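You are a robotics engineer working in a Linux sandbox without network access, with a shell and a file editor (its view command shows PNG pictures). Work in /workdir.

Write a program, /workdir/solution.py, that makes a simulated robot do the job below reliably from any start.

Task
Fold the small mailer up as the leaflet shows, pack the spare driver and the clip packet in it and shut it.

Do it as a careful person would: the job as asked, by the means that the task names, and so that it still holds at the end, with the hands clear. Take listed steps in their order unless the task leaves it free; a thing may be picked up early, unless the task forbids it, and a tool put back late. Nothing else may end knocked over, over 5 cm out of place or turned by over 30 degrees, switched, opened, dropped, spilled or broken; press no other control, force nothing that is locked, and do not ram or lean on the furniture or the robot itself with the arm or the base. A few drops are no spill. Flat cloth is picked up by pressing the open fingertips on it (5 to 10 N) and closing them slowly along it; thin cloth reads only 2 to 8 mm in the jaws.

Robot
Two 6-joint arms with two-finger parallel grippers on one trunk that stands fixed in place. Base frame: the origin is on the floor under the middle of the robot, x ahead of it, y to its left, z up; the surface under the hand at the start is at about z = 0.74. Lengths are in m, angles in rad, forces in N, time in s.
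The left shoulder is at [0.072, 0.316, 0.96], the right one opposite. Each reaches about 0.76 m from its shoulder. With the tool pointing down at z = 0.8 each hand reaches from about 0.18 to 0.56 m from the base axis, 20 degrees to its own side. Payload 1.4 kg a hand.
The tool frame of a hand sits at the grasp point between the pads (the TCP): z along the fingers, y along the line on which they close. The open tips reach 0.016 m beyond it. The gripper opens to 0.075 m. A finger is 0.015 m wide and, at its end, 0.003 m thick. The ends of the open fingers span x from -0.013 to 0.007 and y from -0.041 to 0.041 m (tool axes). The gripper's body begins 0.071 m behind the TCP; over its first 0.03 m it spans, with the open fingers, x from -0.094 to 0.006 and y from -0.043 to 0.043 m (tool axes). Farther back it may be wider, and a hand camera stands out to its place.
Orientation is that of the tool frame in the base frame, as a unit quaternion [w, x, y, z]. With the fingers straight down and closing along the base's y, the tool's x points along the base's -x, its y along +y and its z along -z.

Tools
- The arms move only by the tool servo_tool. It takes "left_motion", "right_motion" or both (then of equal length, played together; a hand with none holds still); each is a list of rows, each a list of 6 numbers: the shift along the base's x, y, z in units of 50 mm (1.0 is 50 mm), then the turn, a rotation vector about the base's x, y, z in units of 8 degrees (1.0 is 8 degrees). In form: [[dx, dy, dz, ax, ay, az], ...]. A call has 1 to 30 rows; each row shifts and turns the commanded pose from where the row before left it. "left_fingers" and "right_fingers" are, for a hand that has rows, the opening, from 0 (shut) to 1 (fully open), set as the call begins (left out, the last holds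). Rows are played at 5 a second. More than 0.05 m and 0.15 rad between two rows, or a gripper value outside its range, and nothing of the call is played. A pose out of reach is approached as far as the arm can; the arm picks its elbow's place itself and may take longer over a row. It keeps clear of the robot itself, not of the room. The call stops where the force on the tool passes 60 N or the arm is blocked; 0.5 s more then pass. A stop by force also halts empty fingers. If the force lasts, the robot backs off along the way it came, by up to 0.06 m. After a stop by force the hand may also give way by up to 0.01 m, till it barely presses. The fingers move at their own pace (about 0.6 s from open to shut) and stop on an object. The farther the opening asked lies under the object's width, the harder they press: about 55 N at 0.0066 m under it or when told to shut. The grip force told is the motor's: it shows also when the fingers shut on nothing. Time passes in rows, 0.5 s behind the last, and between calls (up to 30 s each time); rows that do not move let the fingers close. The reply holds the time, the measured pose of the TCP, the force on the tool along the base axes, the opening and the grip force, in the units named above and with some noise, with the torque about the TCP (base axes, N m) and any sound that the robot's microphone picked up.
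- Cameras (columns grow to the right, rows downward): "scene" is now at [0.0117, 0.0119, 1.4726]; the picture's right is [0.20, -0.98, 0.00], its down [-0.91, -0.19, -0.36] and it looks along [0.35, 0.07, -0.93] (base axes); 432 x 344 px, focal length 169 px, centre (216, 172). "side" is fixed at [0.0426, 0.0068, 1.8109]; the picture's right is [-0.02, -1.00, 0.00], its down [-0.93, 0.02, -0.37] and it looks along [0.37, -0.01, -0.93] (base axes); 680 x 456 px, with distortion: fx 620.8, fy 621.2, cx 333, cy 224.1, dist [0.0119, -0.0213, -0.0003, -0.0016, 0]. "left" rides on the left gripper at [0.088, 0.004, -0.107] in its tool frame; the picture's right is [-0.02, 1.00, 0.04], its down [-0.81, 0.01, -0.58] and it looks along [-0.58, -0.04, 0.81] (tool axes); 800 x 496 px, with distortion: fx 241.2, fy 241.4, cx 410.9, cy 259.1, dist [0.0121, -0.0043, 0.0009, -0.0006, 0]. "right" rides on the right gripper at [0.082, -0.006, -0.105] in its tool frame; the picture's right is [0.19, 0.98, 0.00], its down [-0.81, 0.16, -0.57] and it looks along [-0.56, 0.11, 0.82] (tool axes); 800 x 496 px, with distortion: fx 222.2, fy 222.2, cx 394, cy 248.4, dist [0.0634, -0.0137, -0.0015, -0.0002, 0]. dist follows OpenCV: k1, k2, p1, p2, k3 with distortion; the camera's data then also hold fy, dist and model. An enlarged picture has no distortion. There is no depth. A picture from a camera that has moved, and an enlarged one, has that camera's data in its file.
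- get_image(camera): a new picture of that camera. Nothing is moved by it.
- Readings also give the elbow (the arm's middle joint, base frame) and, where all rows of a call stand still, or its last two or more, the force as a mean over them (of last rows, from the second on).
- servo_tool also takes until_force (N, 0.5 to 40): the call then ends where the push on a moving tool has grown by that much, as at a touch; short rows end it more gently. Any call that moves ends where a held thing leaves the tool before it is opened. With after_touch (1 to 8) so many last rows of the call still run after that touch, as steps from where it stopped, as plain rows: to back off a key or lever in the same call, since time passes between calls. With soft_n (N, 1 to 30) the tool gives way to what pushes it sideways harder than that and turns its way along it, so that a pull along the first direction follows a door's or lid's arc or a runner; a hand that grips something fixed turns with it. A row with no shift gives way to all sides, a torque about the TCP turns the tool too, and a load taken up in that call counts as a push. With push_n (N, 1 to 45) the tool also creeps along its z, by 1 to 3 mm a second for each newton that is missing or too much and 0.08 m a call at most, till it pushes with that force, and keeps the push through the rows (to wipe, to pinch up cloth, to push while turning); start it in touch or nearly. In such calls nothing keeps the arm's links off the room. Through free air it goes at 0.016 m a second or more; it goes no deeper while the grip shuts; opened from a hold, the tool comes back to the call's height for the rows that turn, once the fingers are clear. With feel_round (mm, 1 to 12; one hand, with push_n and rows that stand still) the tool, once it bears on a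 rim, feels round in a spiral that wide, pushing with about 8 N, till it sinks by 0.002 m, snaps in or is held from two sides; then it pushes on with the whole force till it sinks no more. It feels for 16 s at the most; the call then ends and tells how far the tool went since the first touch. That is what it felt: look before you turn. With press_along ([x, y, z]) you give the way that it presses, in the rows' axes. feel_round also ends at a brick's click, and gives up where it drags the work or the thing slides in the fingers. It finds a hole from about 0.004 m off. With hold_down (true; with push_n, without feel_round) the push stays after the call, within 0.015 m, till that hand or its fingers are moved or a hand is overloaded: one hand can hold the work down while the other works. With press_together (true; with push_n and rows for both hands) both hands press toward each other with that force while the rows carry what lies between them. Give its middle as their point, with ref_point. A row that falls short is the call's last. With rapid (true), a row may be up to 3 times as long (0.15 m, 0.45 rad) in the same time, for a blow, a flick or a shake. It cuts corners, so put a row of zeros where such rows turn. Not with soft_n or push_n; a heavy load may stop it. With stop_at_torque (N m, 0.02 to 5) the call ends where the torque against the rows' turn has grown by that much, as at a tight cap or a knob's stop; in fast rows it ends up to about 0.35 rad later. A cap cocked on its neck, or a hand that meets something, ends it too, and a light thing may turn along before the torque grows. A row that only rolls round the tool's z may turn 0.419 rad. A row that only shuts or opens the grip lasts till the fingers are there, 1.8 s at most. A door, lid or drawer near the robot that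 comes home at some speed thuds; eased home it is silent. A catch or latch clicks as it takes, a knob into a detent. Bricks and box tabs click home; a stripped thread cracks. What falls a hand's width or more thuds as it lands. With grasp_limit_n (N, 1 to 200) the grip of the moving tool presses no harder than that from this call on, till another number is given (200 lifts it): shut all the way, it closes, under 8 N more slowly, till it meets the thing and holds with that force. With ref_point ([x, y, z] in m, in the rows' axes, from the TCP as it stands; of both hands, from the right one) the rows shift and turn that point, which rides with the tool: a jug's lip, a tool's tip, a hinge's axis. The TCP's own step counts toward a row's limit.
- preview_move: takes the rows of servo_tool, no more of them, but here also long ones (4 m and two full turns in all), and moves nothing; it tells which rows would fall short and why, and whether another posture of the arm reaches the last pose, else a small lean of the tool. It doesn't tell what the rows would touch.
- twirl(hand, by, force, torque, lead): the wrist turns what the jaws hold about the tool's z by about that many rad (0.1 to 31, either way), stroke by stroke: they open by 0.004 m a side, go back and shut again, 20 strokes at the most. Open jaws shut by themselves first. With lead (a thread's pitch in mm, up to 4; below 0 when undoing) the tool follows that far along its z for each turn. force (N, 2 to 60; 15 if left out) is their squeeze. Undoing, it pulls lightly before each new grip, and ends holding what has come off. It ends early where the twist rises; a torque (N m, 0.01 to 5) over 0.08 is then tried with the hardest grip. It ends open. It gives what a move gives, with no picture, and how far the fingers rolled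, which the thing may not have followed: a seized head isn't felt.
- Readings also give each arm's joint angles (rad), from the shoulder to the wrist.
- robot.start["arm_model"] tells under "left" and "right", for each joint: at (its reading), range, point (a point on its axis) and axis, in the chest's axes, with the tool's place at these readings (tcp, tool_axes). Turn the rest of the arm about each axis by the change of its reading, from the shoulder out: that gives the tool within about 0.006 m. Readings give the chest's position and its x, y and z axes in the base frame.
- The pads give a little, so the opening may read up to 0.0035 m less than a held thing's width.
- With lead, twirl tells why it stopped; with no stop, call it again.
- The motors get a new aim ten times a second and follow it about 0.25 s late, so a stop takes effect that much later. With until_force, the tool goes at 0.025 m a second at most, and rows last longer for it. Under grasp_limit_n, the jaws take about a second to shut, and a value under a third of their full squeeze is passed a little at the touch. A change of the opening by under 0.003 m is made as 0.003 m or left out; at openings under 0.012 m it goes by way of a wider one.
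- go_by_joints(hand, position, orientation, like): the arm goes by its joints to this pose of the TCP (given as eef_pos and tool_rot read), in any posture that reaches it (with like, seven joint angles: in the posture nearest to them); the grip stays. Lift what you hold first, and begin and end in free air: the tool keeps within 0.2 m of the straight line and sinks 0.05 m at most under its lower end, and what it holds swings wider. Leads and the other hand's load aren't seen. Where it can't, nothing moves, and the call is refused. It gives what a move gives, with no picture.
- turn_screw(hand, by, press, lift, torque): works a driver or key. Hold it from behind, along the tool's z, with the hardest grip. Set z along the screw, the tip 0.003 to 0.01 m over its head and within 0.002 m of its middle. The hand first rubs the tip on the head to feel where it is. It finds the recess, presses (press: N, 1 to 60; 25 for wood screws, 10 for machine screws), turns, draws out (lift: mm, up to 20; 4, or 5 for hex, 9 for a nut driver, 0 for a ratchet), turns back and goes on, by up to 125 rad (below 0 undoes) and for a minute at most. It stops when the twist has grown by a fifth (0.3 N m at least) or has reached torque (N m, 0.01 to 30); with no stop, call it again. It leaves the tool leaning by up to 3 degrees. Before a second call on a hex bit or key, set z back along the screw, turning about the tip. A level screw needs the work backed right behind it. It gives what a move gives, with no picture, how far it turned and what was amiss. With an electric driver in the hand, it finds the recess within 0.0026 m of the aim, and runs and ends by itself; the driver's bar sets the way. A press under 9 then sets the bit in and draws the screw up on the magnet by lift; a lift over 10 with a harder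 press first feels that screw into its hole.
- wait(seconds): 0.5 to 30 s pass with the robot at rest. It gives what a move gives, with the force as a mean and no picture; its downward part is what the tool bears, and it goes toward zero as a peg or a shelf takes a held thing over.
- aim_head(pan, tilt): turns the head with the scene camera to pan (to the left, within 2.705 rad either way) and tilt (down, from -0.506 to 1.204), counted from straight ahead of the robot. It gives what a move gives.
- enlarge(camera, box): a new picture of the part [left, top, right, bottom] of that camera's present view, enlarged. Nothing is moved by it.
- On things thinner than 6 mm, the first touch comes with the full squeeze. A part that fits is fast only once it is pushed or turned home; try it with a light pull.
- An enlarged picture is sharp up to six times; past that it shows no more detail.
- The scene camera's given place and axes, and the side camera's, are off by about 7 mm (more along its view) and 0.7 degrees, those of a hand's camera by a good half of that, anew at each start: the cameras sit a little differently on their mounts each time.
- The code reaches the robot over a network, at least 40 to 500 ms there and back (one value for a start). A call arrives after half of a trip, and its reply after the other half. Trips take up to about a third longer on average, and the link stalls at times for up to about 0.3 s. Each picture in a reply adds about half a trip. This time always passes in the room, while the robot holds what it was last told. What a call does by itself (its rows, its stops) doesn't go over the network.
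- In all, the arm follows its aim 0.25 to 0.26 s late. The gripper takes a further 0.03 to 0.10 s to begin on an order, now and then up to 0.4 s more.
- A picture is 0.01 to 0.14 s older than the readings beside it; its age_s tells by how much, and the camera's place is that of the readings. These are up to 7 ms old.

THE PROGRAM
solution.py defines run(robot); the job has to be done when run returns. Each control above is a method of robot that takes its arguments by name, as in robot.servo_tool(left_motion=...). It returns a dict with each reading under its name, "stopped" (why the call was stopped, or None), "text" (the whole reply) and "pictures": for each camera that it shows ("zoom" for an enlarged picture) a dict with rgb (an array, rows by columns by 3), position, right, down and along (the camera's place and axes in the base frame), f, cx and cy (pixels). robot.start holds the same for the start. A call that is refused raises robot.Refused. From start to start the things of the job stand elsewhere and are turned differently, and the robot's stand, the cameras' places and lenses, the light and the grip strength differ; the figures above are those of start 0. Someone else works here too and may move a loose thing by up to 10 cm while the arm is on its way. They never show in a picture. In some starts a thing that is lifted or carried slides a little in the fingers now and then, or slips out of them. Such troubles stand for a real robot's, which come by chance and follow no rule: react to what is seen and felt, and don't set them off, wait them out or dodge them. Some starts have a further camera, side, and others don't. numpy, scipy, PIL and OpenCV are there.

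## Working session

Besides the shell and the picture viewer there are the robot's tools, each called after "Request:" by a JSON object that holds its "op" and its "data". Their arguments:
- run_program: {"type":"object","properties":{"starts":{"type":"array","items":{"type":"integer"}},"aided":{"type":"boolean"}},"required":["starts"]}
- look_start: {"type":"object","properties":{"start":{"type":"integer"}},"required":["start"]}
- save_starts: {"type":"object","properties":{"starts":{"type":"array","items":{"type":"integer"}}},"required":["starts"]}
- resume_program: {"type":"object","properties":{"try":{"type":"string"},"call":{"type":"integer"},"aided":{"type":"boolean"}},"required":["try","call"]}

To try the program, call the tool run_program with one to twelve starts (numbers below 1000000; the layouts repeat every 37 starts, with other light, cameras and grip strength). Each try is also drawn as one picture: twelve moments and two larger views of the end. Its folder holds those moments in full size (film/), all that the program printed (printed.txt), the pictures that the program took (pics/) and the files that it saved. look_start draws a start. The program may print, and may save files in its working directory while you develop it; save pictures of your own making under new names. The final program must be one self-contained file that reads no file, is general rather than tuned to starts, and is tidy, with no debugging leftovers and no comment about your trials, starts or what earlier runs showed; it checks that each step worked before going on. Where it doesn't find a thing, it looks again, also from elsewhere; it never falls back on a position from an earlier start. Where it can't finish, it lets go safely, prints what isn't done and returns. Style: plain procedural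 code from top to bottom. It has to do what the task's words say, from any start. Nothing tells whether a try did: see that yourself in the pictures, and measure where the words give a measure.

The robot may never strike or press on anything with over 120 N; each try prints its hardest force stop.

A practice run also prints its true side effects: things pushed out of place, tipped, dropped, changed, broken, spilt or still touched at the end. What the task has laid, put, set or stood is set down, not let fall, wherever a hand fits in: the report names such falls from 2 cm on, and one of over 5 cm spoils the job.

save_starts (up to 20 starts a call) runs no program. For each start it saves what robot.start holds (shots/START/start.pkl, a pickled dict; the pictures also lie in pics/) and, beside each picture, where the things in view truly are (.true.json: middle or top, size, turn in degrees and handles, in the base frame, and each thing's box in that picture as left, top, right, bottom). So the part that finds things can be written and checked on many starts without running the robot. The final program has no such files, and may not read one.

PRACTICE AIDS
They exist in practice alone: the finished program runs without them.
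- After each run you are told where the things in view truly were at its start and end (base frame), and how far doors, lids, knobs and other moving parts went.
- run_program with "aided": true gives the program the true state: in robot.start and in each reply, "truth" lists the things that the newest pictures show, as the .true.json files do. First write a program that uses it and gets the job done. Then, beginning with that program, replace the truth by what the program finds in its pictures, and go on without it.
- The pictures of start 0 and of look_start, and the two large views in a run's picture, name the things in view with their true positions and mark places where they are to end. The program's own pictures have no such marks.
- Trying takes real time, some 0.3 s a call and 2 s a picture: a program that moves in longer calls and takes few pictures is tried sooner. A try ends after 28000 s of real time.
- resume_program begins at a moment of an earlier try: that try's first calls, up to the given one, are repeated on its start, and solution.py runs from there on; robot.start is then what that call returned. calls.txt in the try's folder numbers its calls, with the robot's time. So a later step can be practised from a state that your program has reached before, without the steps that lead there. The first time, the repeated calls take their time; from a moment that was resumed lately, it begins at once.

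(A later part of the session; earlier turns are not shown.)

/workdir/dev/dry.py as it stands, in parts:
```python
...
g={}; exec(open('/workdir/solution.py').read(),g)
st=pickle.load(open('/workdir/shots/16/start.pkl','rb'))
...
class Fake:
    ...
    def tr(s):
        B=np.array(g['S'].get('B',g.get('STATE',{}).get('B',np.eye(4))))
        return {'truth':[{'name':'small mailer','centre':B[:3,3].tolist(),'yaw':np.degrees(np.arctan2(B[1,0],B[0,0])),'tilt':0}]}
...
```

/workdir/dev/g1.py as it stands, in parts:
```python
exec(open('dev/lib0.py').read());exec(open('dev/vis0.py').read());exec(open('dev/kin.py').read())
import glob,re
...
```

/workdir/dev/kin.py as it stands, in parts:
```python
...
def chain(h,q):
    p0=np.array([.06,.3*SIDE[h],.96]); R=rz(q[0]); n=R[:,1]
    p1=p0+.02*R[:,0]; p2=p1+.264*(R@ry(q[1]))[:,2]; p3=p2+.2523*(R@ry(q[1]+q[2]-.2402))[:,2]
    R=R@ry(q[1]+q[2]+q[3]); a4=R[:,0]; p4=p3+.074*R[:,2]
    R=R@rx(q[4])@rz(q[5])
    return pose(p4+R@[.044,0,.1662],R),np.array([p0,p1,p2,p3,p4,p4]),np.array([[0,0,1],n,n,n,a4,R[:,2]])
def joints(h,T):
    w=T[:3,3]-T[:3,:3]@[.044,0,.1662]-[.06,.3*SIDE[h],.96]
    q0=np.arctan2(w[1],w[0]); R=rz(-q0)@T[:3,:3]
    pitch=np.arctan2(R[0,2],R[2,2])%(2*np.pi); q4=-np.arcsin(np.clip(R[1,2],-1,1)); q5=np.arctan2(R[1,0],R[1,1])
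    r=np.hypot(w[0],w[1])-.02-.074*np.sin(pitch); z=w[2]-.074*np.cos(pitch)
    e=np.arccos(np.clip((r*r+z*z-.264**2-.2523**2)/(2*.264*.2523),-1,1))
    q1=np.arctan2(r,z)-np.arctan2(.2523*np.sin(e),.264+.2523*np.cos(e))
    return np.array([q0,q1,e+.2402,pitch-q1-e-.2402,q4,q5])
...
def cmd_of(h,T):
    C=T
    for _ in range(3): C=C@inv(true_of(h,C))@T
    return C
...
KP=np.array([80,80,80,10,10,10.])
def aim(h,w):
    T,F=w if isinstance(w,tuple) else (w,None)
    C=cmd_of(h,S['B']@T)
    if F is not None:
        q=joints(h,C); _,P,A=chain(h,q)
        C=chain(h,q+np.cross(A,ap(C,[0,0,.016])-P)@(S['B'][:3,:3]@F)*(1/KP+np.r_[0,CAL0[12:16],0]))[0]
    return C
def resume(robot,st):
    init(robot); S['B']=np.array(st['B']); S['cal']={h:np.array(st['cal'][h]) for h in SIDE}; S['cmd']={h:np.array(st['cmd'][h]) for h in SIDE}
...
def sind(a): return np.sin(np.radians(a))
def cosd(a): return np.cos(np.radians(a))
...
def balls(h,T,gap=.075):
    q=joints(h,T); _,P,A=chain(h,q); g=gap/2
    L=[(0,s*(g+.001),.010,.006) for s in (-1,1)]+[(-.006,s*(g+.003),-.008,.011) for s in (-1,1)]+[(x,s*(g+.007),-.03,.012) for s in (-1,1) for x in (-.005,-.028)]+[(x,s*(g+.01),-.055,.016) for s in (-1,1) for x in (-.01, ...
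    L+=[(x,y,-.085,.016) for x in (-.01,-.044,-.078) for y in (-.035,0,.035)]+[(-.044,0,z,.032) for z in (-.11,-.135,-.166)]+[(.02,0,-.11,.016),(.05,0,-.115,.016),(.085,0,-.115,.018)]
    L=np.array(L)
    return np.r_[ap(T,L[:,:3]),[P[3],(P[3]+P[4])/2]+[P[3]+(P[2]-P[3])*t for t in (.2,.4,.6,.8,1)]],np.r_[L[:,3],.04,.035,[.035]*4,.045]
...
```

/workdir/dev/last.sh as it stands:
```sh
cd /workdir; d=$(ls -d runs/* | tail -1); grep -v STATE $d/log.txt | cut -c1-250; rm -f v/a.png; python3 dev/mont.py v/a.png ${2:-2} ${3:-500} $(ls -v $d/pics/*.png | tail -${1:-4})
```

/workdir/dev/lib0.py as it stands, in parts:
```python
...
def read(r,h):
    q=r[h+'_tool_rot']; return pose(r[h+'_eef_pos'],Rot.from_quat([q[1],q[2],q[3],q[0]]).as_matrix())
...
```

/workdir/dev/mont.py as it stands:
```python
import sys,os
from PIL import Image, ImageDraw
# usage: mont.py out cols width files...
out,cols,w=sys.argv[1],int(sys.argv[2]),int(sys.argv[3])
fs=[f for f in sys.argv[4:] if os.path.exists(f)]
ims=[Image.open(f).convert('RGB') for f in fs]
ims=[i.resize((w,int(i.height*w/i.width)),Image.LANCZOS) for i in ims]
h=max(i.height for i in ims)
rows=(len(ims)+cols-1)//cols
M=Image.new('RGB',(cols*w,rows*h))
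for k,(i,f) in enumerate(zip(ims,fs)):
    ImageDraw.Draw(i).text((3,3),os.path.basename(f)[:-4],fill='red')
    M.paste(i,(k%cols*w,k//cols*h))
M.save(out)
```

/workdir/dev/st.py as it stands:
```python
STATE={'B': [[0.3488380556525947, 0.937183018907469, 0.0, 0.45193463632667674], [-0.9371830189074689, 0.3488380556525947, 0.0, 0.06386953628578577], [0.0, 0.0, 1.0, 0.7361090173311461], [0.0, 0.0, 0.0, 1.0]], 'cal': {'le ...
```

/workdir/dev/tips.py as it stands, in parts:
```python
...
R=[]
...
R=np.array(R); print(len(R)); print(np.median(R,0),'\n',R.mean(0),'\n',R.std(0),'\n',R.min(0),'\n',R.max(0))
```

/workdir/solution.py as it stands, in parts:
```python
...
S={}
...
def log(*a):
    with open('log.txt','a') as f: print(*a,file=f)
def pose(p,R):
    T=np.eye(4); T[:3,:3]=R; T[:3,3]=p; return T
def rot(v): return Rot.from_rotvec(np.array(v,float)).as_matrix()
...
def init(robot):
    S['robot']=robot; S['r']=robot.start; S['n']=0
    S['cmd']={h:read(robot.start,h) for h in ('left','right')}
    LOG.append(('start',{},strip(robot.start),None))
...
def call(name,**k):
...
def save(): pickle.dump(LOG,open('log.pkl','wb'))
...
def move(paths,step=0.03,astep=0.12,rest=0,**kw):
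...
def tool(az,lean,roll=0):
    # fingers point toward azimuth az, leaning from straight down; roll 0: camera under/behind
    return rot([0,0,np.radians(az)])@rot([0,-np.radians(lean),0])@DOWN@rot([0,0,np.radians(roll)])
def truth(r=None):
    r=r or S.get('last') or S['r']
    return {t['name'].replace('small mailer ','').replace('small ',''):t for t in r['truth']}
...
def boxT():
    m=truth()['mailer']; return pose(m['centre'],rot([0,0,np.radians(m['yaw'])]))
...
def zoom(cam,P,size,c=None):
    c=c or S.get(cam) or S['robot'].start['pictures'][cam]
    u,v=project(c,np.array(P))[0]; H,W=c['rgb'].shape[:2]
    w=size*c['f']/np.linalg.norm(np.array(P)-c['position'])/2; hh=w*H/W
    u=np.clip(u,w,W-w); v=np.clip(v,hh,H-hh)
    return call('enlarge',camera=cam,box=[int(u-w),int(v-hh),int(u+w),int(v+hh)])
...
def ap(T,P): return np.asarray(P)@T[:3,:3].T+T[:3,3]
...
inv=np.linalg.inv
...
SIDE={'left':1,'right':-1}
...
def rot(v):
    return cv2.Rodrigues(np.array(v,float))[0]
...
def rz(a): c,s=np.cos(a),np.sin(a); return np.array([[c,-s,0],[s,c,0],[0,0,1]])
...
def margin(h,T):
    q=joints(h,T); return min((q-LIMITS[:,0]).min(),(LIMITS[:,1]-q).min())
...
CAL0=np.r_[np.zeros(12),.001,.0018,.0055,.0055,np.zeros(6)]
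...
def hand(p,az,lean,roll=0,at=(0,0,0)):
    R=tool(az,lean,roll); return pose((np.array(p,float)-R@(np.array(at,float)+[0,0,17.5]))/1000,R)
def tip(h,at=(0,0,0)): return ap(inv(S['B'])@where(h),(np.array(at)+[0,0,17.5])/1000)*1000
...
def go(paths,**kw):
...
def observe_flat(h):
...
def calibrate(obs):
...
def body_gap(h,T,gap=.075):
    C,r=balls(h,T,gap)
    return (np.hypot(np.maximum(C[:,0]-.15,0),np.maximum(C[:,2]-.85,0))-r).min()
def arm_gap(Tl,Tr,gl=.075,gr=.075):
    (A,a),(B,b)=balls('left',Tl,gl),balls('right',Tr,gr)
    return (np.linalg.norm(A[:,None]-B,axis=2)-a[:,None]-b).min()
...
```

```bash
cd /workdir
cat > dev/mail.py <<'E'
# panel: parent, hinge point (flat, mm), direction away from the hinge
PANELS={'front':('floor',(0,-51.5),(0,-1)),'back':('floor',(0,51.5),(0,1)),'lid':('back',(0,109.4),(0,1)),'tuck':('lid',(0,209),(0,1))}
for n,s in (('L',-1),('R',1)):
    PANELS.update({'fear'+n:('front',(84.8*s,-81),(s,0)),'bear'+n:('back',(84.8*s,81),(s,0)),'outer'+n:('floor',(88.3*s,0),(s,0)),'top'+n:('outer'+n,(146.4*s,0),(s,0)),'inner'+n:('top'+n,(153*s,0),(s,0)),'wing'+n:('lid',(77*s,157.5),(s,0))})
TN={'front wall':'front','back wall':'back','lid':'lid','tuck flap':'tuck'}
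for n,w in (('L','left'),('R','right')):
    TN.update({w+' front ear':'fear'+n,w+' back ear':'bear'+n,w+' outer wall':'outer'+n,w+' wall top':'top'+n,w+' inner wall':'inner'+n,w+' lid wing':'wing'+n})
def panel(name,A):
    if name=='floor': return np.eye(4)
    parent,p,d=PANELS[name]; R=rot(np.radians(A.get(name,0))*np.array([d[1],-d[0],0])); p=np.array([*p,0])
    return panel(parent,A)@pose(p-R@p,R)
def tang():
    S.setdefault('A',{}).update({TN[k]:t['now'] for k,t in truth().items() if 'now' in t}); return S['A']
def truebox():
    t=truth(); A=tang(); B=boxT(); P=[(0,0)]; Q=[t['mailer']['centre'][:2]]
    for k,v in t.items():
        if 'pivot' in v and all(p=='floor' or any(TN.get(j)==p for j in t) for p in [PANELS[TN[k]][0]]) and TN[k][:4] not in('wing','tuck'):
            P.append(ap(panel(TN[k],A),[*PANELS[TN[k]][1],0])[:2]/1000); Q.append(v['pivot'][:2])
    P=np.array(P)@[1,1j]; Q=np.array(Q)@[1,1j]
    z=np.sum((Q-Q.mean())*np.conj(P-P.mean()))+.003*(B[0,0]+1j*B[1,0]); z/=abs(z); c=Q.mean()-z*P.mean()
    return pose([c.real,c.imag,S.setdefault('tz',B[2,3])],rz(np.angle(z)))
def retruth():
    B=S['G']@truebox(); D=inv(S['B'])@B; S['B']=B
    if np.abs(D[:2,3]).max()>.001 or abs(D[1,0])>.01: log('moved',(D[:2,3]*1000).round(1),round(np.degrees(D[1,0]),1))
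def state():
    return 'STATE='+repr({'A':S.get('A',{}),'tz':float(S['tz']),'gap':S['gap'],'G':S['G'].tolist(),'B':S['B'].tolist(),'cal':{h:S['cal'][h].tolist() for h in SIDE},'cmd':{h:S['cmd'][h].tolist() for h in SIDE},'n':S['n']})
def resume(robot,st):
    init(robot); S.update(st); S['G']=np.array(st['G']); S['B']=np.array(st['B']); S['cal']={h:np.array(st['cal'][h]) for h in SIDE}; S['cmd']={h:np.array(st['cmd'][h]) for h in SIDE}
    S['scene']=call('get_image',camera='scene')['pictures']['scene']
def mark(name): log('MARK',name,S['n'],state())
def show(*hs):
    old=dict(S.get('shown',{})); A=tang(); S['shown']=dict(A); D=inv(S['B'])@S['G']@truebox()
    log(S['n'],*[f"{h[0]} {tip(h,S.get('at',{}).get(h,(0,0,0))).round(1)} F{(np.array(S['r'].get(h+'_mean force',S['r'][h+'_force']))@S['B'][:3,:3]).round(1)} g{S['r'][h+'_finger_gap']*1000:.1f}" for h in hs],
        'box',(D[:2,3]*1000).round(),round(np.degrees(D[1,0]),1),truth()['mailer']['tilt'] or '',' '.join(f'{k}={v}' for k,v in A.items() if abs(v-old.get(k,0))>.6))
def snap(p=(0,0,30),size=.4,cam='scene'): return zoom(cam,ap(S['B'],np.array(p)/1000),size)
E
cat > dev/st.sh <<'E'
cd /workdir; d=$(ls -d runs/$1* | tail -1); grep "^MARK $2" $d/log.txt | tail -1 | tee >(cut -c1-30 >&2) | sed 's/^.*STATE=/STATE=/; s/np.float64//g' > dev/st.py; echo $d
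E
cat > dev/mk.sh <<'E'
cd /workdir; cat dev/{lib0,vis0,kin,mail,st}.py dev/$1.py > solution.py; python3 dev/dry.py
E
cat > dev/ecal.py <<'E'
def drag(goal):
    Z=pose([0,0,S['tz']],np.eye(3))
    for k in range(6):
        B=truebox(); D=inv(goal)@B; a=-np.arctan2(D[1,0],D[0,0]); d=goal[:3,3]-B[:3,3]
        log('drag',d,np.degrees(a))
        if np.linalg.norm(d)<.006 and abs(a)<.04: break
        a=np.clip(a,-1,1); S['B']=Z
        def spot(h,t,z): return hand(1000*np.r_[(B[:3,3]+t*d+rz(a*(t-.5))@[0,.11*SIDE[h],0])[:2],0]+[0,0,z],-30*SIDE[h],12,0)
        def way(h,t):
            v=spot(h,t+.01,0)[:3,3]-spot(h,t,0)[:3,3]; return v/np.linalg.norm(v)
        go({h:[spot(h,0,50),spot(h,0,10)] for h in SIDE},left_fingers=0,right_fingers=0)
        go({h:[spot(h,0,0),(spot(h,0,0),[0,0,-5])] for h in SIDE},step=.01); z={h:tip(h)[2] for h in SIDE}; log(z,S['r']['left_force'],S['r']['right_force'])
        go({h:[(spot(h,t,z[h]),way(h,t)*2.5+[0,0,-5]) for t in np.linspace(0,1,7)]+[(spot(h,1,z[h]),[0,0,-5])] for h in SIDE},step=.012); log(S['r']['left_force'],S['r']['right_force'])
        go({h:[spot(h,1,z[h]),spot(h,1,50)] for h in SIDE},step=.015)
def run(robot):
    init(robot); S['cal']={h:CAL0.copy() for h in SIDE}
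    home={h:pose([.32,.35*s,.95],tool(0,0)) for h,s in SIDE.items()}
    move(home)
    call('aim_head',pan=0,tilt=1.0); S['scene']=call('get_image',camera='scene')['pictures']['scene']
    truebox(); drag(pose([.42,0,S['tz']],rz(-np.pi/2)))
    move(home,left_fingers=1,right_fingers=1); S['gap']={h:.075 for h in SIDE}
    B=S['B']=truebox()
    obs=[]
    for h,s in SIDE.items():
        for p,az,lean,roll in [([-60,-30,90],60,10,0),([-70,-10,50],60,0,70),([-40,20,60],55,45,80),([-50,20,60],10,35,0),([-50,30,60],95,35,0),([-40,40,60],35,50,-80),([-70,-10,50],60,0,-70)]:
            go({h:hand([s*p[0],p[1],p[2]],90+s*(az-90),lean,s*roll)},rest=1)
            if 'DRY' not in globals(): obs.append(observe_flat(h))
        move({h:home[h]})
    if 'DRY' in globals(): return
    calibrate(obs); S['G']=S['B']@inv(B)
    call('get_image',camera='scene')
    call('wait',seconds=.5)
    mark('cal')
    save()
E
bash dev/mk.sh ecal
```

```text
BODY 8 left 1 -16
BODY 8 right 1 -16
BODY 9 left 0 -18
BODY 9 right 0 -18
BODY 10 left 0 -20
BODY 10 right 0 -18
BODY 13 left 1 -16
BODY 13 right 1 -16
BODY 14 left 0 -18
BODY 14 right 0 -18
BODY 15 left 0 -20
BODY 15 right 0 -18
BODY 18 left 1 -16
BODY 18 right 1 -16
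BODY 19 left 0 -18
BODY 19 right 0 -18
BODY 20 left 0 -20
BODY 20 right 0 -18
BODY 23 left 1 -16
BODY 23 right 1 -16
BODY 24 left 0 -18
BODY 24 right 0 -18
BODY 25 left 0 -20
BODY 25 right 0 -18
BODY 28 left 1 -16
BODY 28 right 1 -16
BODY 29 left 0 -18
BODY 29 right 0 -18
BODY 30 left 0 -20
BODY 30 right 0 -18
REACH 34 left 0 -0.91 [-1.91  0.41  1.85  1.04 -0.03 -2.96]
BODY 34 left 0 -6
BODY 35 left 0 -12
REACH 36 left 0 -0.15 [-1.89  1.05  1.17  1.68 -0.2  -1.54]
BODY 36 left 0 -16
REACH 37 left 0 -0.34 [-2.12  0.57  1.82  1.17 -0.45 -2.39]
BODY 37 left 0 -12
REACH 38 left 0 -0.77 [-1.87  0.65  1.71  1.35  0.22  2.82]
BODY 38 left 0 -12
REACH 39 left 0 -0.04 [-2.23  0.93  1.48  1.57 -0.23  1.94]
BODY 39 left 0 -16
BODY 40 left 0 -12
BODY 42 right 0 -6
BODY 43 right 0 -12
BODY 44 right 0 -16
BODY 45 right 0 -12
BODY 46 right 0 -12
BODY 47 right 0 -16
BODY 48 right 0 -12
calls 49
```

```bash
cd /workdir && python3 - <<'E'
s=open('dev/dry.py').read()
s=s.replace("B=np.array(g['S'].get('B',g.get('STATE',{}).get('B',np.eye(4))))","B=np.linalg.inv(g['STATE']['G'])@g['STATE']['B'] if 'G' in g['STATE'] else g['pose']([.42,0,.745],g['rz'](-np.pi/2))")
open('dev/dry.py','w').write(s)
E
bash dev/mk.sh ecal
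```

```text
calls 20
```

Request:
{"op": "run_program", "data": {"starts": [6], "aided": true}}

```text
start 6: the program ran to its end; ended at 104 s after 60 calls; force stops 0; side effects: none; picture: runs/021_start6/film.png
truly, at the start (base frame, m): small mailer middle [0.466, 0.007, 0.746], turned -107.0 degrees; spare driver middle [0.401, -0.362, 0.754], turned 126.0 degrees; small mailer inside top [0.47, 0.006, 0.748], turned -107.0 degrees; clip packet middle [0.589, 0.258, 0.753], turned -145.0 degrees; small mailer right front ear middle [0.359, -0.073, 0.746], turned to -0.0 degrees (shut 90.0, open 0.0); small mailer right inner wall middle [0.414, -0.167, 0.746], turned to -0.0 degrees (shut 90.0, open 0.0); small mailer right wall top middle [0.423, -0.137, 0.746], turned to -0.0 degrees (shut 90.0, open 0.0); small mailer right outer wall middle [0.432, -0.106, 0.746], turned to -0.0 degrees (shut 90.0, open 0.0); small mailer front wall middle [0.389, 0.03, 0.746], turned to 0.0 degrees (shut 90.0, open 0.0); small mailer right back ear middle [0.511, -0.119, 0.746], turned to 0.0 degrees (shut 90.0, open 0.0); small mailer back wall middle [0.543, -0.017, 0.746], turned to -0.0 degrees (shut 90.0, open 0.0); small mailer right lid wing middle [0.591, -0.133, 0.746], turned to 0.0 degrees (shut 90.0, open 0.0); small mailer left front ear middle [0.422, 0.132, 0.746], turned to -0.0 degrees (shut 90.0, open 0.0); small mailer left outer wall middle [0.5, 0.119, 0.746], turned to -0.0 degrees (shut 90.0, open 0.0); small mailer lid middle [0.619, -0.039, 0.746], turned to -0.0 degrees (shut 90.0, open 0.0); small mailer left back ear middle [0.573, 0.087, 0.746], turned to 0.0 degrees (shut 90.0, open 0.0)
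truly, at the end (base frame, m): small mailer middle [0.424, 0.0, 0.746], turned -92.0 degrees; spare driver middle [0.401, -0.362, 0.754], turned 126.0 degrees; small mailer inside top [0.428, 0.0, 0.748], turned -92.0 degrees; clip packet middle [0.589, 0.258, 0.753], turned -145.0 degrees; small mailer right inner wall middle [0.417, -0.181, 0.746], turned to -0.0 degrees (shut 90.0, open 0.0); small mailer left inner wall middle [0.431, 0.182, 0.746], turned to -0.0 degrees (shut 90.0, open 0.0); small mailer right wall top middle [0.418, -0.149, 0.746], turned to 0.1 degrees (shut 90.0, open 0.0); small mailer left wall top middle [0.43, 0.15, 0.746], turned to 0.1 degrees (shut 90.0, open 0.0); small mailer right front ear middle [0.341, -0.104, 0.746], turned to 0.0 degrees (shut 90.0, open 0.0); small mailer left front ear middle [0.349, 0.111, 0.746], turned to 0.0 degrees (shut 90.0, open 0.0); small mailer right outer wall middle [0.419, -0.117, 0.746], turned to -0.0 degrees (shut 90.0, open 0.0); small mailer left outer wall middle [0.429, 0.118, 0.746], turned to -0.0 degrees (shut 90.0, open 0.0); small mailer right back ear middle [0.499, -0.11, 0.746], turned to 0.0 degrees (shut 90.0, open 0.0); small mailer left back ear middle [0.507, 0.105, 0.746], turned to 0.0 degrees (shut 90.0, open 0.0); small mailer front wall middle [0.344, 0.004, 0.746], turned to 0.0 degrees (shut 90.0, open 0.0); small mailer right lid wing middle [0.58, -0.104, 0.746], turned to 0.0 degrees (shut 90.0, open 0.0)
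truly, parts that move: small mailer right front ear turns from 90 (shut) to 0 (open) degrees: -0 at the start, -0 to -0 on the way, 0 at the end; small mailer right inner wall turns from 90 (shut) to 0 (open) degrees: -0 at the start, -0 to -0 on the way, -0 at the end; small mailer right wall top turns from 90 (shut) to 0 (open) degrees: -0 at the start, -0 to 0.1 on the way, 0.1 at the end; small mailer right outer wall turns from 90 (shut) to 0 (open) degrees: -0 at the start, -0 to -0 on the way, -0 at the end; small mailer front wall turns from 90 (shut) to 0 (open) degrees: 0 at the start, 0 to 0 on the way, 0 at the end; small mailer right back ear turns from 90 (shut) to 0 (open) degrees: 0 at the start, 0 to 0 on the way, 0 at the end; small mailer back wall turns from 90 (shut) to 0 (open) degrees: -0 at the start, -0 to -0 on the way, -0 at the end; small mailer right lid wing turns from 90 (shut) to 0 (open) degrees: 0 at the start, 0 to 0 on the way, 0 at the end
```

```bash
cd /workdir && bash dev/last.sh 1 1 600; bash dev/st.sh 021 cal
```

```text
drag [-0.0461 -0.0067  0.    ] 16.743415765855463
{'left': np.float64(-6.668821717031464), 'right': np.float64(-3.6060064212156546)} [0.1, 0.0, 2.5] [-0.6, -0.5, 5.2]
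[1.6, -1.3, 3.6] [2.2, 1.2, 5.8]
drag [-0.0102 -0.0005  0.    ] 8.239592567813027
{'left': np.float64(-5.943214955810218), 'right': np.float64(-3.0483696267531863)} [1.1, -0.4, 1.6] [-2.8, -1.9, 4.6]
[-1.6, 2.4, 4.2] [0.9, -0.2, 5.5]
drag [-0.0077 -0.0019  0.    ] 3.2574607333303107
{'left': np.float64(-5.78027925734867), 'right': np.float64(-2.9073096154683573)} [1.2, -2.1, 5.2] [-1.0, -0.4, 4.9]
[0.3, 0.5, 5.8] [0.7, -0.7, 5.6]
drag [-0.0051 -0.001   0.    ] 2.689245297711396
{'left': np.float64(-5.701915000324201), 'right': np.float64(-2.648866469246506)} [-1.2, 0.7, 3.4] [0.7, 0.4, 3.3]
[2.4, -1.4, 3.7] [0.0, 0.3, 5.2]
drag [-0.0047 -0.0008  0.    ] 2.5489109811661557
{'left': np.float64(-5.685432332487031), 'right': np.float64(-2.83313317943152)} [1.3, 0.0, 2.0] [-2.3, -1.9, 5.6]
[0.9, -1.1, 6.5] [-0.5, -0.5, 5.0]
drag [-0.0045 -0.0006  0.    ] 2.4414218950207807
{'left': np.float64(-5.892586681672082), 'right': np.float64(-3.0339498563986163)} [-0.9, 0.1, 2.1] [1.2, 0.1, 4.4]
[0.9, 0.1, 5.4] [-1.1, -1.0, 4.9]
flat left 268 0.1287296755328002 [328.4467 210.841  469.5158 207.134 ]
flat left 247 0.16311151028957893 [328.5943 210.8336 469.581  207.2633]
flat left 216 0.09818529508256124 [328.4974 210.8466 469.4812 207.2722]
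flat left 247 0.08574902458100908 [328.3648 211.0733 469.3553 207.2611]
flat left 225 0.10383598018924971 [328.4564 211.0681 469.6326 207.3001]
flat left 157 0.08145874025587416 None
flat left 226 0.13401890740754863 [328.6501 210.8044 469.5681 207.1371]
flat right 266 0.11480820784479896 None
flat right 204 0.13006015233959384 [352.7938 202.1815 483.2032 224.9257]
flat right 226 0.0977182634691001 [352.9409 202.1366 483.3839 224.9035]
flat right 243 0.09341676212847344 [352.8336 202.1947 483.3119 224.8959]
flat right 192 0.11127840723865909 [352.745  202.3067 483.1915 225.1644]
flat right 175 0.07738108182992484 [352.5585 202.0901 483.176  224.994 ]
flat right 205 0.15675891247143767 [352.8367 202.0068 483.0612 224.9368]
cal cost 50.47279374661246 140 [ 0.0015  0.0003  0.0015 -0.0074]
runs/021_start6MARK cal 60 STATE={'A': {'inne
```

```bash
cd /workdir && python3 - <<'E'
s=open('dev/kin.py').read()
a=s.index('def aim(h,w)'); b=s.index('def resume')
s=s[:a]+'''def aim(h,w):
    T,F,at=(w+((0,0,0),))[:3] if isinstance(w,tuple) else (w,None,None)
    C=cmd_of(h,S['B']@T)
    if F is not None:
        q=joints(h,C); _,P,A=chain(h,q)
        C=chain(h,q+np.cross(A,ap(C,np.add(at,[0,0,16])/1000)-P)@(S['B'][:3,:3]@F)*(1/KP+np.r_[0,CAL0[12:16],0]))[0]
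    return C
'''+s[b:]
open('dev/kin.py','w').write(s)
E
cat > dev/f1.py <<'E'
def run(robot):
    resume(robot,STATE)
    h='left'; X=-35
    def f(y,z,lean,g,N=None,py=1):
        T=hand([X,y,z],90,lean,90,(0,g/2+1,0))
        return T if N is None else (T,[0,0,-N],(0,py*g/2,0))
    go({h:[f(-37,50,2,75),f(-37,8,2,75)]})
    go({h:[f(-37,2,2.5,75)]+[f(-37,1.5,2.5,75,N,.5) for N in (5,10,20)]},step=.012); show(h)
    go({h:f(-37,1.5,2.5,72,20,.5)},left_fingers=0,grasp_limit_n=10,rest=5); show(h)
    g=S['r'][h+'_finger_gap']*1000
    call('get_image',camera=h)
    for a in (3,10,18,26):
        go({h:f(-37,1.5,-a,g,20,1.3)},step=.012,astep=.06); show(h)
    call('wait',seconds=5); show(h)
    call('get_image',camera=h); snap()
    go({h:f(-37,1.5,-a,g,5,1.3)},left_fingers=1,rest=3); show(h)
    go({h:f(-45,60,-a,g)}); show(h)
    call('get_image',camera='scene');call('wait',seconds=.5); show(h)
    mark('f1')
E
bash dev/mk.sh f1
```

```text
REACH 69 left 0 -0.05 [-0.63  1.64  0.28  1.55  0.26  1.06]
REACH 73 left 0 -0.21 [-0.63  1.56  0.25  1.74  0.29  1.03]
REACH 74 left 0 -0.38 [-0.63  1.42  0.24  1.91  0.3   1.01]
calls 76
```

```bash
cd /workdir && cat > dev/f1.py <<'E'
def run(robot):
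    resume(robot,STATE)
    H=lambda z:hand([20,35,z],150,22,0,(6,0,0))
    f=lambda y,z,l=20: hand([-28,y,z],90,l,90,(0,2,0))
    S['at']={'left':(0,2,0)}
    go({'right':H(60),'left':f(-120,50)},right_fingers=0,left_fingers=0)
    go({'right':[H(4),H(2)]+[(H(2),[0,0,-F]) for F in (5,10,18)],'left':[f(-114,10),f(-113,0),(f(-113,-1),[0,0,-2])]},step=.015); show('right','left')
    N=7; up=1.5
    go({'left':[(f(-111,-1.5),[0,2.5,-2]),(f(-109,-1.5),[0,N,-2])],'right':[(H(2),[0,-1,-18]),(H(2),[0,-4,-18])]},step=.01); show('right','left')
    def arc(a,r=57.5): return (f(-51.5-r*cosd(a),r*sind(a)-1),[0,N*cosd(a)+up*sind(a),-N*sind(a)+up*cosd(a)])
    for A in ((3,6),(10,15),(20,25),(30,35),(40,45),(52,60)):
        go({'left':[arc(a) for a in A]},step=.02); show('left')
        if S['A'].get('front',9)<2: break
    call('wait',seconds=3); show('left')
    call('get_image',camera='left')
    go({'left':[f(-51.5-75*cosd(A[1]-10),75*sind(A[1]-10)),f(-125,60)]},rest=2,step=.02); show('left')
    call('get_image',camera='scene');call('wait',seconds=.5); show()
    mark('f1')
E
bash dev/mk.sh f1
```

```text
calls 70
```

Request:
{"op": "resume_program", "data": {"try": "021_start6", "call": 60, "aided": true}}

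```text
start 6: the program ran to its end; ended at 113 s after 4 calls; force stops 0; side effects: spares is still touched; spares front is still touched; picture: runs/022_start6/film.png
truly, at the start (base frame, m): small mailer middle [0.466, 0.007, 0.746], turned -107.0 degrees; spare driver middle [0.401, -0.362, 0.754], turned 126.0 degrees; small mailer inside top [0.47, 0.006, 0.748], turned -107.0 degrees; clip packet middle [0.589, 0.258, 0.753], turned -145.0 degrees; small mailer right front ear middle [0.359, -0.073, 0.746], turned to -0.0 degrees (shut 90.0, open 0.0); small mailer right inner wall middle [0.414, -0.167, 0.746], turned to -0.0 degrees (shut 90.0, open 0.0); small mailer right wall top middle [0.423, -0.137, 0.746], turned to -0.0 degrees (shut 90.0, open 0.0); small mailer right outer wall middle [0.432, -0.106, 0.746], turned to -0.0 degrees (shut 90.0, open 0.0); small mailer front wall middle [0.389, 0.03, 0.746], turned to 0.0 degrees (shut 90.0, open 0.0); small mailer right back ear middle [0.511, -0.119, 0.746], turned to 0.0 degrees (shut 90.0, open 0.0); small mailer back wall middle [0.543, -0.017, 0.746], turned to -0.0 degrees (shut 90.0, open 0.0); small mailer right lid wing middle [0.591, -0.133, 0.746], turned to 0.0 degrees (shut 90.0, open 0.0); small mailer left front ear middle [0.422, 0.132, 0.746], turned to -0.0 degrees (shut 90.0, open 0.0); small mailer left outer wall middle [0.5, 0.119, 0.746], turned to -0.0 degrees (shut 90.0, open 0.0); small mailer lid middle [0.619, -0.039, 0.746], turned to -0.0 degrees (shut 90.0, open 0.0); small mailer left back ear middle [0.573, 0.087, 0.746], turned to 0.0 degrees (shut 90.0, open 0.0)
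truly, at the end (base frame, m): small mailer middle [0.424, 0.0, 0.746], turned -92.0 degrees; spare driver middle [0.401, -0.362, 0.754], turned 126.0 degrees; small mailer inside top [0.428, 0.0, 0.748], turned -92.0 degrees; clip packet middle [0.589, 0.258, 0.753], turned -145.0 degrees; small mailer front wall middle [0.344, 0.004, 0.746], turned to 0.0 degrees (shut 90.0, open 0.0); small mailer back wall middle [0.505, -0.003, 0.746], turned to 0.0 degrees (shut 90.0, open 0.0); small mailer left front ear middle [0.349, 0.111, 0.746], turned to 0.0 degrees (shut 90.0, open 0.0); small mailer right back ear middle [0.499, -0.11, 0.746], turned to 0.0 degrees (shut 90.0, open 0.0); small mailer right outer wall middle [0.419, -0.117, 0.746], turned to 0.0 degrees (shut 90.0, open 0.0); small mailer right wall top middle [0.418, -0.149, 0.746], turned to 0.1 degrees (shut 90.0, open 0.0); small mailer lid middle [0.583, -0.006, 0.746], turned to -0.0 degrees (shut 90.0, open 0.0); small mailer right front ear middle [0.341, -0.104, 0.746], turned to 0.0 degrees (shut 90.0, open 0.0); small mailer left back ear middle [0.507, 0.105, 0.746], turned to 0.0 degrees (shut 90.0, open 0.0); small mailer left outer wall middle [0.429, 0.118, 0.746], turned to 0.0 degrees (shut 90.0, open 0.0); small mailer right lid wing middle [0.58, -0.104, 0.746], turned to 0.0 degrees (shut 90.0, open 0.0); small mailer right inner wall middle [0.417, -0.181, 0.746], turned to -0.0 degrees (shut 90.0, open 0.0)
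truly, parts that move: small mailer right front ear turns from 90 (shut) to 0 (open) degrees: -0 at the start, -0 to -0 on the way, 0 at the end; small mailer right inner wall turns from 90 (shut) to 0 (open) degrees: -0 at the start, -0 to -0 on the way, -0 at the end; small mailer right wall top turns from 90 (shut) to 0 (open) degrees: -0 at the start, -0 to 0.1 on the way, 0.1 at the end; small mailer right outer wall turns from 90 (shut) to 0 (open) degrees: -0 at the start, -0 to -0 on the way, 0 at the end; small mailer front wall turns from 90 (shut) to 0 (open) degrees: 0 at the start, 0 to 0 on the way, 0 at the end; small mailer right back ear turns from 90 (shut) to 0 (open) degrees: 0 at the start, 0 to 0 on the way, 0 at the end; small mailer back wall turns from 90 (shut) to 0 (open) degrees: -0 at the start, -0 to -0 on the way, 0 at the end; small mailer right lid wing turns from 90 (shut) to 0 (open) degrees: 0 at the start, 0 to 0 on the way, 0 at the end
```

```bash
cd /workdir && bash dev/last.sh 2 2 600
```

```text
63 r [20.3 32.  -1.1] F[ 0.1  1.3 19.5] g0.0 l [ -28.9 -114.3   -1.5] F[-0.4 -0.5  0.8] g0.0 box [0. 0.] 0.0  
TEXT 64 left hand out of reach, approached as far as the arm can: row 6 (row 6: the arm would meet the other arm; short by 0.007 m and 0.017 rad)
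```

```bash
cd /workdir && cat > dev/e7.py <<'E'
def run(robot):
    init(robot); rng=np.random.default_rng(1)
    home={h:pose([.36,.25*s,.92],tool(-20*s,10)) for h,s in SIDE.items()}
    move(home,left_fingers=0,right_fingers=0)
    out=[]
    while len(out)<60:
        c=np.array([rng.uniform(.38,.44),rng.uniform(-.03,.03),.83]); paths={}
        a=rng.uniform(-1.,1.); d=np.array([np.sin(a),np.cos(a),0]); off=rng.normal(0,.012,3)
        for h,s in SIDE.items():
            R=tool(-s*rng.uniform(-10,110),rng.uniform(0,40),rng.uniform(-110,110))
            paths[h]=[pose(c+s*off+s*d*(.12-.0045*i),R) for i in range(31)]
        if min(min(margin(h,T),body_gap(h,T)) for h in SIDE for T in paths[h][::5])<.03 or arm_gap(paths['left'][0],paths['right'][0],0,0)<.09: continue
        n=min([i for i in range(31) if arm_gap(paths['left'][i],paths['right'][i],0,0)<-.005]+[30])
        who=list(SIDE) if len(out)%2 else [['left'],['right']][len(out)//2%2]
        try:
            move({h:paths[h][0 if h in who else n] for h in SIDE},step=.045,astep=.14)
            move({h:paths[h][n] for h in who},step=.00451)
        except SystemExit: pass
        r=S['r']; out.append((paths,n,who,r['text'],r['stopped'],{h:read(r,h) for h in SIDE}))
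        if 'out of reach' in r['text'] or r['stopped']: S['cmd']={h:read(r,h) for h in SIDE}
        for k in range(3):
            try:
                move({h:pose([0,.06*s,0],np.eye(3))@S['cmd'][h] for h,s in SIDE.items()},step=.045); move(home,step=.045,astep=.14); break
            except SystemExit: S['cmd']={h:read(S['r'],h) for h in SIDE}
    pickle.dump(out,open('guard.pkl','wb'))
E
cat dev/{lib0,vis0,kin,e7}.py > solution.py
```

```text
(no output)
```

Request:
{"op": "resume_program", "data": {"try": "021_start6", "call": 60, "aided": true}}

```text
start 6: the program ran to its end; ended at 736 s after 241 calls; force stops 0; side effects: none; picture: runs/023_start6/film.png
truly, at the start (base frame, m): small mailer middle [0.466, 0.007, 0.746], turned -107.0 degrees; spare driver middle [0.401, -0.362, 0.754], turned 126.0 degrees; small mailer inside top [0.47, 0.006, 0.748], turned -107.0 degrees; clip packet middle [0.589, 0.258, 0.753], turned -145.0 degrees; small mailer right front ear middle [0.359, -0.073, 0.746], turned to -0.0 degrees (shut 90.0, open 0.0); small mailer right inner wall middle [0.414, -0.167, 0.746], turned to -0.0 degrees (shut 90.0, open 0.0); small mailer right wall top middle [0.423, -0.137, 0.746], turned to -0.0 degrees (shut 90.0, open 0.0); small mailer right outer wall middle [0.432, -0.106, 0.746], turned to -0.0 degrees (shut 90.0, open 0.0); small mailer front wall middle [0.389, 0.03, 0.746], turned to 0.0 degrees (shut 90.0, open 0.0); small mailer right back ear middle [0.511, -0.119, 0.746], turned to 0.0 degrees (shut 90.0, open 0.0); small mailer back wall middle [0.543, -0.017, 0.746], turned to -0.0 degrees (shut 90.0, open 0.0); small mailer right lid wing middle [0.591, -0.133, 0.746], turned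 to 0.0 degrees (shut 90.0, open 0.0); small mailer left front ear middle [0.422, 0.132, 0.746], turned to -0.0 degrees (shut 90.0, open 0.0); small mailer left outer wall middle [0.5, 0.119, 0.746], turned to -0.0 degrees (shut 90.0, open 0.0); small mailer lid middle [0.619, -0.039, 0.746], turned to -0.0 degrees (shut 90.0, open 0.0); small mailer left back ear middle [0.573, 0.087, 0.746], turned to 0.0 degrees (shut 90.0, open 0.0)
truly, at the end (base frame, m): small mailer middle [0.424, 0.0, 0.746], turned -92.0 degrees; spare driver middle [0.401, -0.362, 0.754], turned 126.0 degrees; small mailer inside top [0.428, 0.0, 0.748], turned -92.0 degrees; clip packet middle [0.589, 0.258, 0.753], turned -145.0 degrees; small mailer right inner wall middle [0.417, -0.181, 0.746], turned to -0.0 degrees (shut 90.0, open 0.0); small mailer left inner wall middle [0.431, 0.182, 0.746], turned to -0.0 degrees (shut 90.0, open 0.0); small mailer right wall top middle [0.418, -0.149, 0.746], turned to 0.1 degrees (shut 90.0, open 0.0); small mailer left wall top middle [0.43, 0.15, 0.746], turned to 0.1 degrees (shut 90.0, open 0.0); small mailer left front ear middle [0.349, 0.111, 0.746], turned to 0.0 degrees (shut 90.0, open 0.0); small mailer right outer wall middle [0.419, -0.117, 0.746], turned to -0.0 degrees (shut 90.0, open 0.0); small mailer right front ear middle [0.341, -0.104, 0.746], turned to 0.0 degrees (shut 90.0, open 0.0); small mailer left outer wall middle [0.429, 0.118, 0.746], turned to -0.0 degrees (shut 90.0, open 0.0); small mailer right back ear middle [0.499, -0.11, 0.746], turned to 0.0 degrees (shut 90.0, open 0.0); small mailer left back ear middle [0.507, 0.105, 0.746], turned to 0.0 degrees (shut 90.0, open 0.0); small mailer front wall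 middle [0.344, 0.004, 0.746], turned to 0.0 degrees (shut 90.0, open 0.0); small mailer right lid wing middle [0.58, -0.104, 0.746], turned to 0.0 degrees (shut 90.0, open 0.0)
truly, parts that move: small mailer right front ear turns from 90 (shut) to 0 (open) degrees: -0 at the start, -0 to -0 on the way, 0 at the end; small mailer right inner wall turns from 90 (shut) to 0 (open) degrees: -0 at the start, -0 to -0 on the way, -0 at the end; small mailer right wall top turns from 90 (shut) to 0 (open) degrees: -0 at the start, -0 to 0.1 on the way, 0.1 at the end; small mailer right outer wall turns from 90 (shut) to 0 (open) degrees: -0 at the start, -0 to -0 on the way, -0 at the end; small mailer front wall turns from 90 (shut) to 0 (open) degrees: 0 at the start, 0 to 0 on the way, 0 at the end; small mailer right back ear turns from 90 (shut) to 0 (open) degrees: 0 at the start, 0 to 0 on the way, 0 at the end; small mailer back wall turns from 90 (shut) to 0 (open) degrees: -0 at the start, -0 to -0 on the way, -0 at the end; small mailer right lid wing turns from 90 (shut) to 0 (open) degrees: 0 at the start, 0 to 0 on the way, 0 at the end
```

```bash
cd /workdir && cat > dev/g3.py <<'E'
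exec(open('dev/lib0.py').read());exec(open('dev/vis0.py').read());exec(open('dev/kin.py').read())
import glob,re
o=pickle.load(open(sorted(glob.glob('runs/*/guard.pkl'))[-1],'rb'))
G={'tip':range(0,4),'fing':range(4,14),'rail':range(14,23),'mot':range(23,26),'cam':range(26,29),'wr':range(29,31),'fore':range(31,36)}
def gd(Tl,Tr):
    (A,a),(B,c)=balls('left',Tl,0),balls('right',Tr,0); D=(np.linalg.norm(A[:,None]-B,axis=2)-a[:,None]-c); D=np.minimum(D,D.T)
    return sorted((round(D[np.ix_(G[i],G[j])].min()*1000),i+'-'+j) for i in G for j in G if i<=j)
L=[]
for p,n,who,t,st,T in o:
    m=re.search(r'(left|right) hand out of reach.*?\(row (\d+): ([^;]*)',t)
    L.append((bool(m),gd(T['left'],T['right'])[:3],len(who),n,m and (m[1][0],m[2],m[3][-9:]),st))
for l in sorted(L): print(*l)
E
python3 dev/g3.py | tr -d "'(),[]"
```

```text
False -18 cam-rail 13 cam-mot 20 cam-fing 1 25 None None
False -12 fing-rail 10 rail-rail 22 fing-fing 2 16 None None
False -9 cam-cam 15 cam-rail 18 rail-rail 2 24 None None
False -8 cam-rail 7 cam-fing 18 cam-mot 2 15 None None
False -8 cam-rail 25 cam-fing 31 cam-mot 2 18 None None
False -8 rail-rail 9 cam-rail 13 cam-cam 2 22 None None
False -7 cam-rail 28 cam-fing 30 cam-mot 2 14 None None
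False -7 fing-rail 0 cam-rail 4 rail-rail 2 22 None None
False -7 rail-rail 10 fing-tip 11 fing-fing 1 22 None None
False -7 rail-rail 20 fing-rail 28 mot-rail 1 15 None None
False -5 cam-rail 20 cam-mot 36 cam-fing 2 14 None None
False -5 rail-rail 21 fing-rail 22 mot-rail 2 15 None None
False -5 rail-rail 21 fing-rail 28 mot-rail 1 23 None None
False -5 tip-tip 0 rail-rail 3 fing-fing 1 30 None None
False -4 cam-rail 14 rail-rail 24 cam-fing 2 18 None stopped in row 18 left hand: the arm was blocked hand on the other arm; the commanded pose is now the measured one
False -3 cam-cam 6 cam-rail 16 rail-rail 2 30 None None
False -3 rail-rail 19 fing-rail 24 mot-rail 1 21 None None
False -2 rail-rail 24 fing-rail 32 cam-rail 2 13 None stopped in row 13 left hand: the arm was blocked arm near the other arm; the commanded pose is now the measured one
False -1 rail-rail 3 fing-rail 12 mot-rail 1 23 None None
False -1 rail-rail 12 fing-rail 16 mot-rail 1 16 None None
False -1 rail-rail 24 fing-rail 24 mot-rail 1 14 None None
False 0 rail-rail 18 fing-rail 28 fing-fing 1 23 None None
False 1 rail-rail 26 mot-rail 29 fing-rail 2 12 None stopped in row 11 left hand: the arm was blocked arm near the other arm; the commanded pose is now the measured one
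False 2 fing-rail 17 fing-mot 24 fing-fing 2 20 None stopped in row 20 left hand: the arm was blocked arm near the other arm; the commanded pose is now the measured one
False 2 rail-rail 3 fing-rail 7 fing-fing 1 20 None None
False 3 cam-rail 8 cam-fing 9 rail-rail 2 21 None None
False 7 rail-rail 12 fing-rail 26 cam-rail 2 20 None None
False 8 rail-rail 9 fing-rail 24 mot-rail 2 23 None stopped in row 23 left hand: the arm was blocked hand on the other arm; the commanded pose is now the measured one
False 8 rail-rail 34 fing-rail 34 mot-rail 2 20 None stopped in row 20 left hand: the arm was blocked forearm on the other arm; the commanded pose is now the measured one
False 9 fing-rail 27 fing-mot 31 rail-rail 2 18 None None
False 9 fing-rail 34 mot-rail 34 rail-rail 2 20 None stopped in row 18 left hand: the arm was blocked arm near the other arm; the commanded pose is now the measured one
False 9 rail-rail 11 fing-rail 18 fing-fing 1 20 None None
False 11 cam-rail 11 rail-rail 31 cam-fing 2 17 None stopped in row 16 left hand: the arm was blocked arm near the other arm; the commanded pose is now the measured one
False 14 rail-rail 39 fing-rail 39 mot-rail 2 13 None stopped in row 12 left hand: the arm was blocked arm near the other arm; the commanded pose is now the measured one
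False 16 rail-rail 40 fing-rail 46 mot-rail 2 16 None stopped in row 15 left hand: the arm was blocked forearm on the other arm; the commanded pose is now the measured one
False 20 rail-rail 24 fing-fing 27 fing-rail 1 18 None None
False 24 fing-rail 29 rail-tip 40 fing-tip 2 20 None stopped in row 18 left hand: the arm was blocked hand on the other arm; the commanded pose is now the measured one
False 25 rail-rail 36 cam-cam 44 cam-rail 2 21 None stopped in row 20 left hand: the arm was blocked arm near the other arm; the commanded pose is now the measured one
False 27 rail-rail 49 mot-rail 50 fing-rail 2 18 None stopped in row 14 left hand: the arm was blocked arm near the other arm; the commanded pose is now the measured one
False 66 rail-rail 70 mot-rail 77 rail-wr 2 17 None stopped in row 10 left hand: the arm was blocked hand on the other arm; the commanded pose is now the measured one
True 0 fing-rail 3 rail-rail 17 mot-rail 1 18 r 16 other arm None
True 1 rail-rail 15 fing-rail 18 mot-rail 1 18 r 18 other arm None
True 3 cam-cam 7 rail-rail 11 cam-rail 1 23 l 20 other arm None
True 3 fing-rail 6 rail-tip 25 fing-tip 1 21 r 19 other arm None
True 3 rail-rail 15 fing-rail 18 mot-rail 1 21 l 20 other arm None
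True 5 rail-rail 9 fing-rail 18 mot-rail 1 17 r 17 other arm None
True 5 rail-rail 21 fing-rail 28 cam-rail 1 21 l 13 other arm None
True 7 fing-tip 8 fing-rail 18 fing-fing 1 25 l 23 other arm None
True 10 fing-rail 20 rail-rail 24 fing-tip 1 28 l 25 other arm None
True 12 cam-fing 19 cam-rail 31 mot-rail 1 18 l 12 other arm None
True 14 rail-rail 26 mot-rail 28 fing-rail 1 17 l 11 other arm None
True 15 fing-rail 16 rail-rail 32 mot-rail 2 16 r 14 other arm None
True 17 rail-rail 26 cam-cam 26 fing-rail 1 22 r 15 other arm None
True 21 cam-mot 22 fing-rail 27 rail-rail 1 21 r 15 other arm None
True 21 cam-rail 46 cam-mot 62 cam-fing 1 16 r 5 other arm None
True 23 fing-rail 28 rail-rail 31 mot-rail 1 12 r 8 other arm None
True 27 mot-rail 35 rail-wr 40 fing-rail 2 16 l 11 other arm None
True 32 rail-rail 53 fing-rail 55 mot-rail 1 14 l 8 other arm None
True 38 mot-rail 46 fing-rail 48 rail-rail 2 13 l 8 other arm None
True 42 fing-rail 49 rail-tip 54 rail-rail 1 15 l 4 other arm None
```

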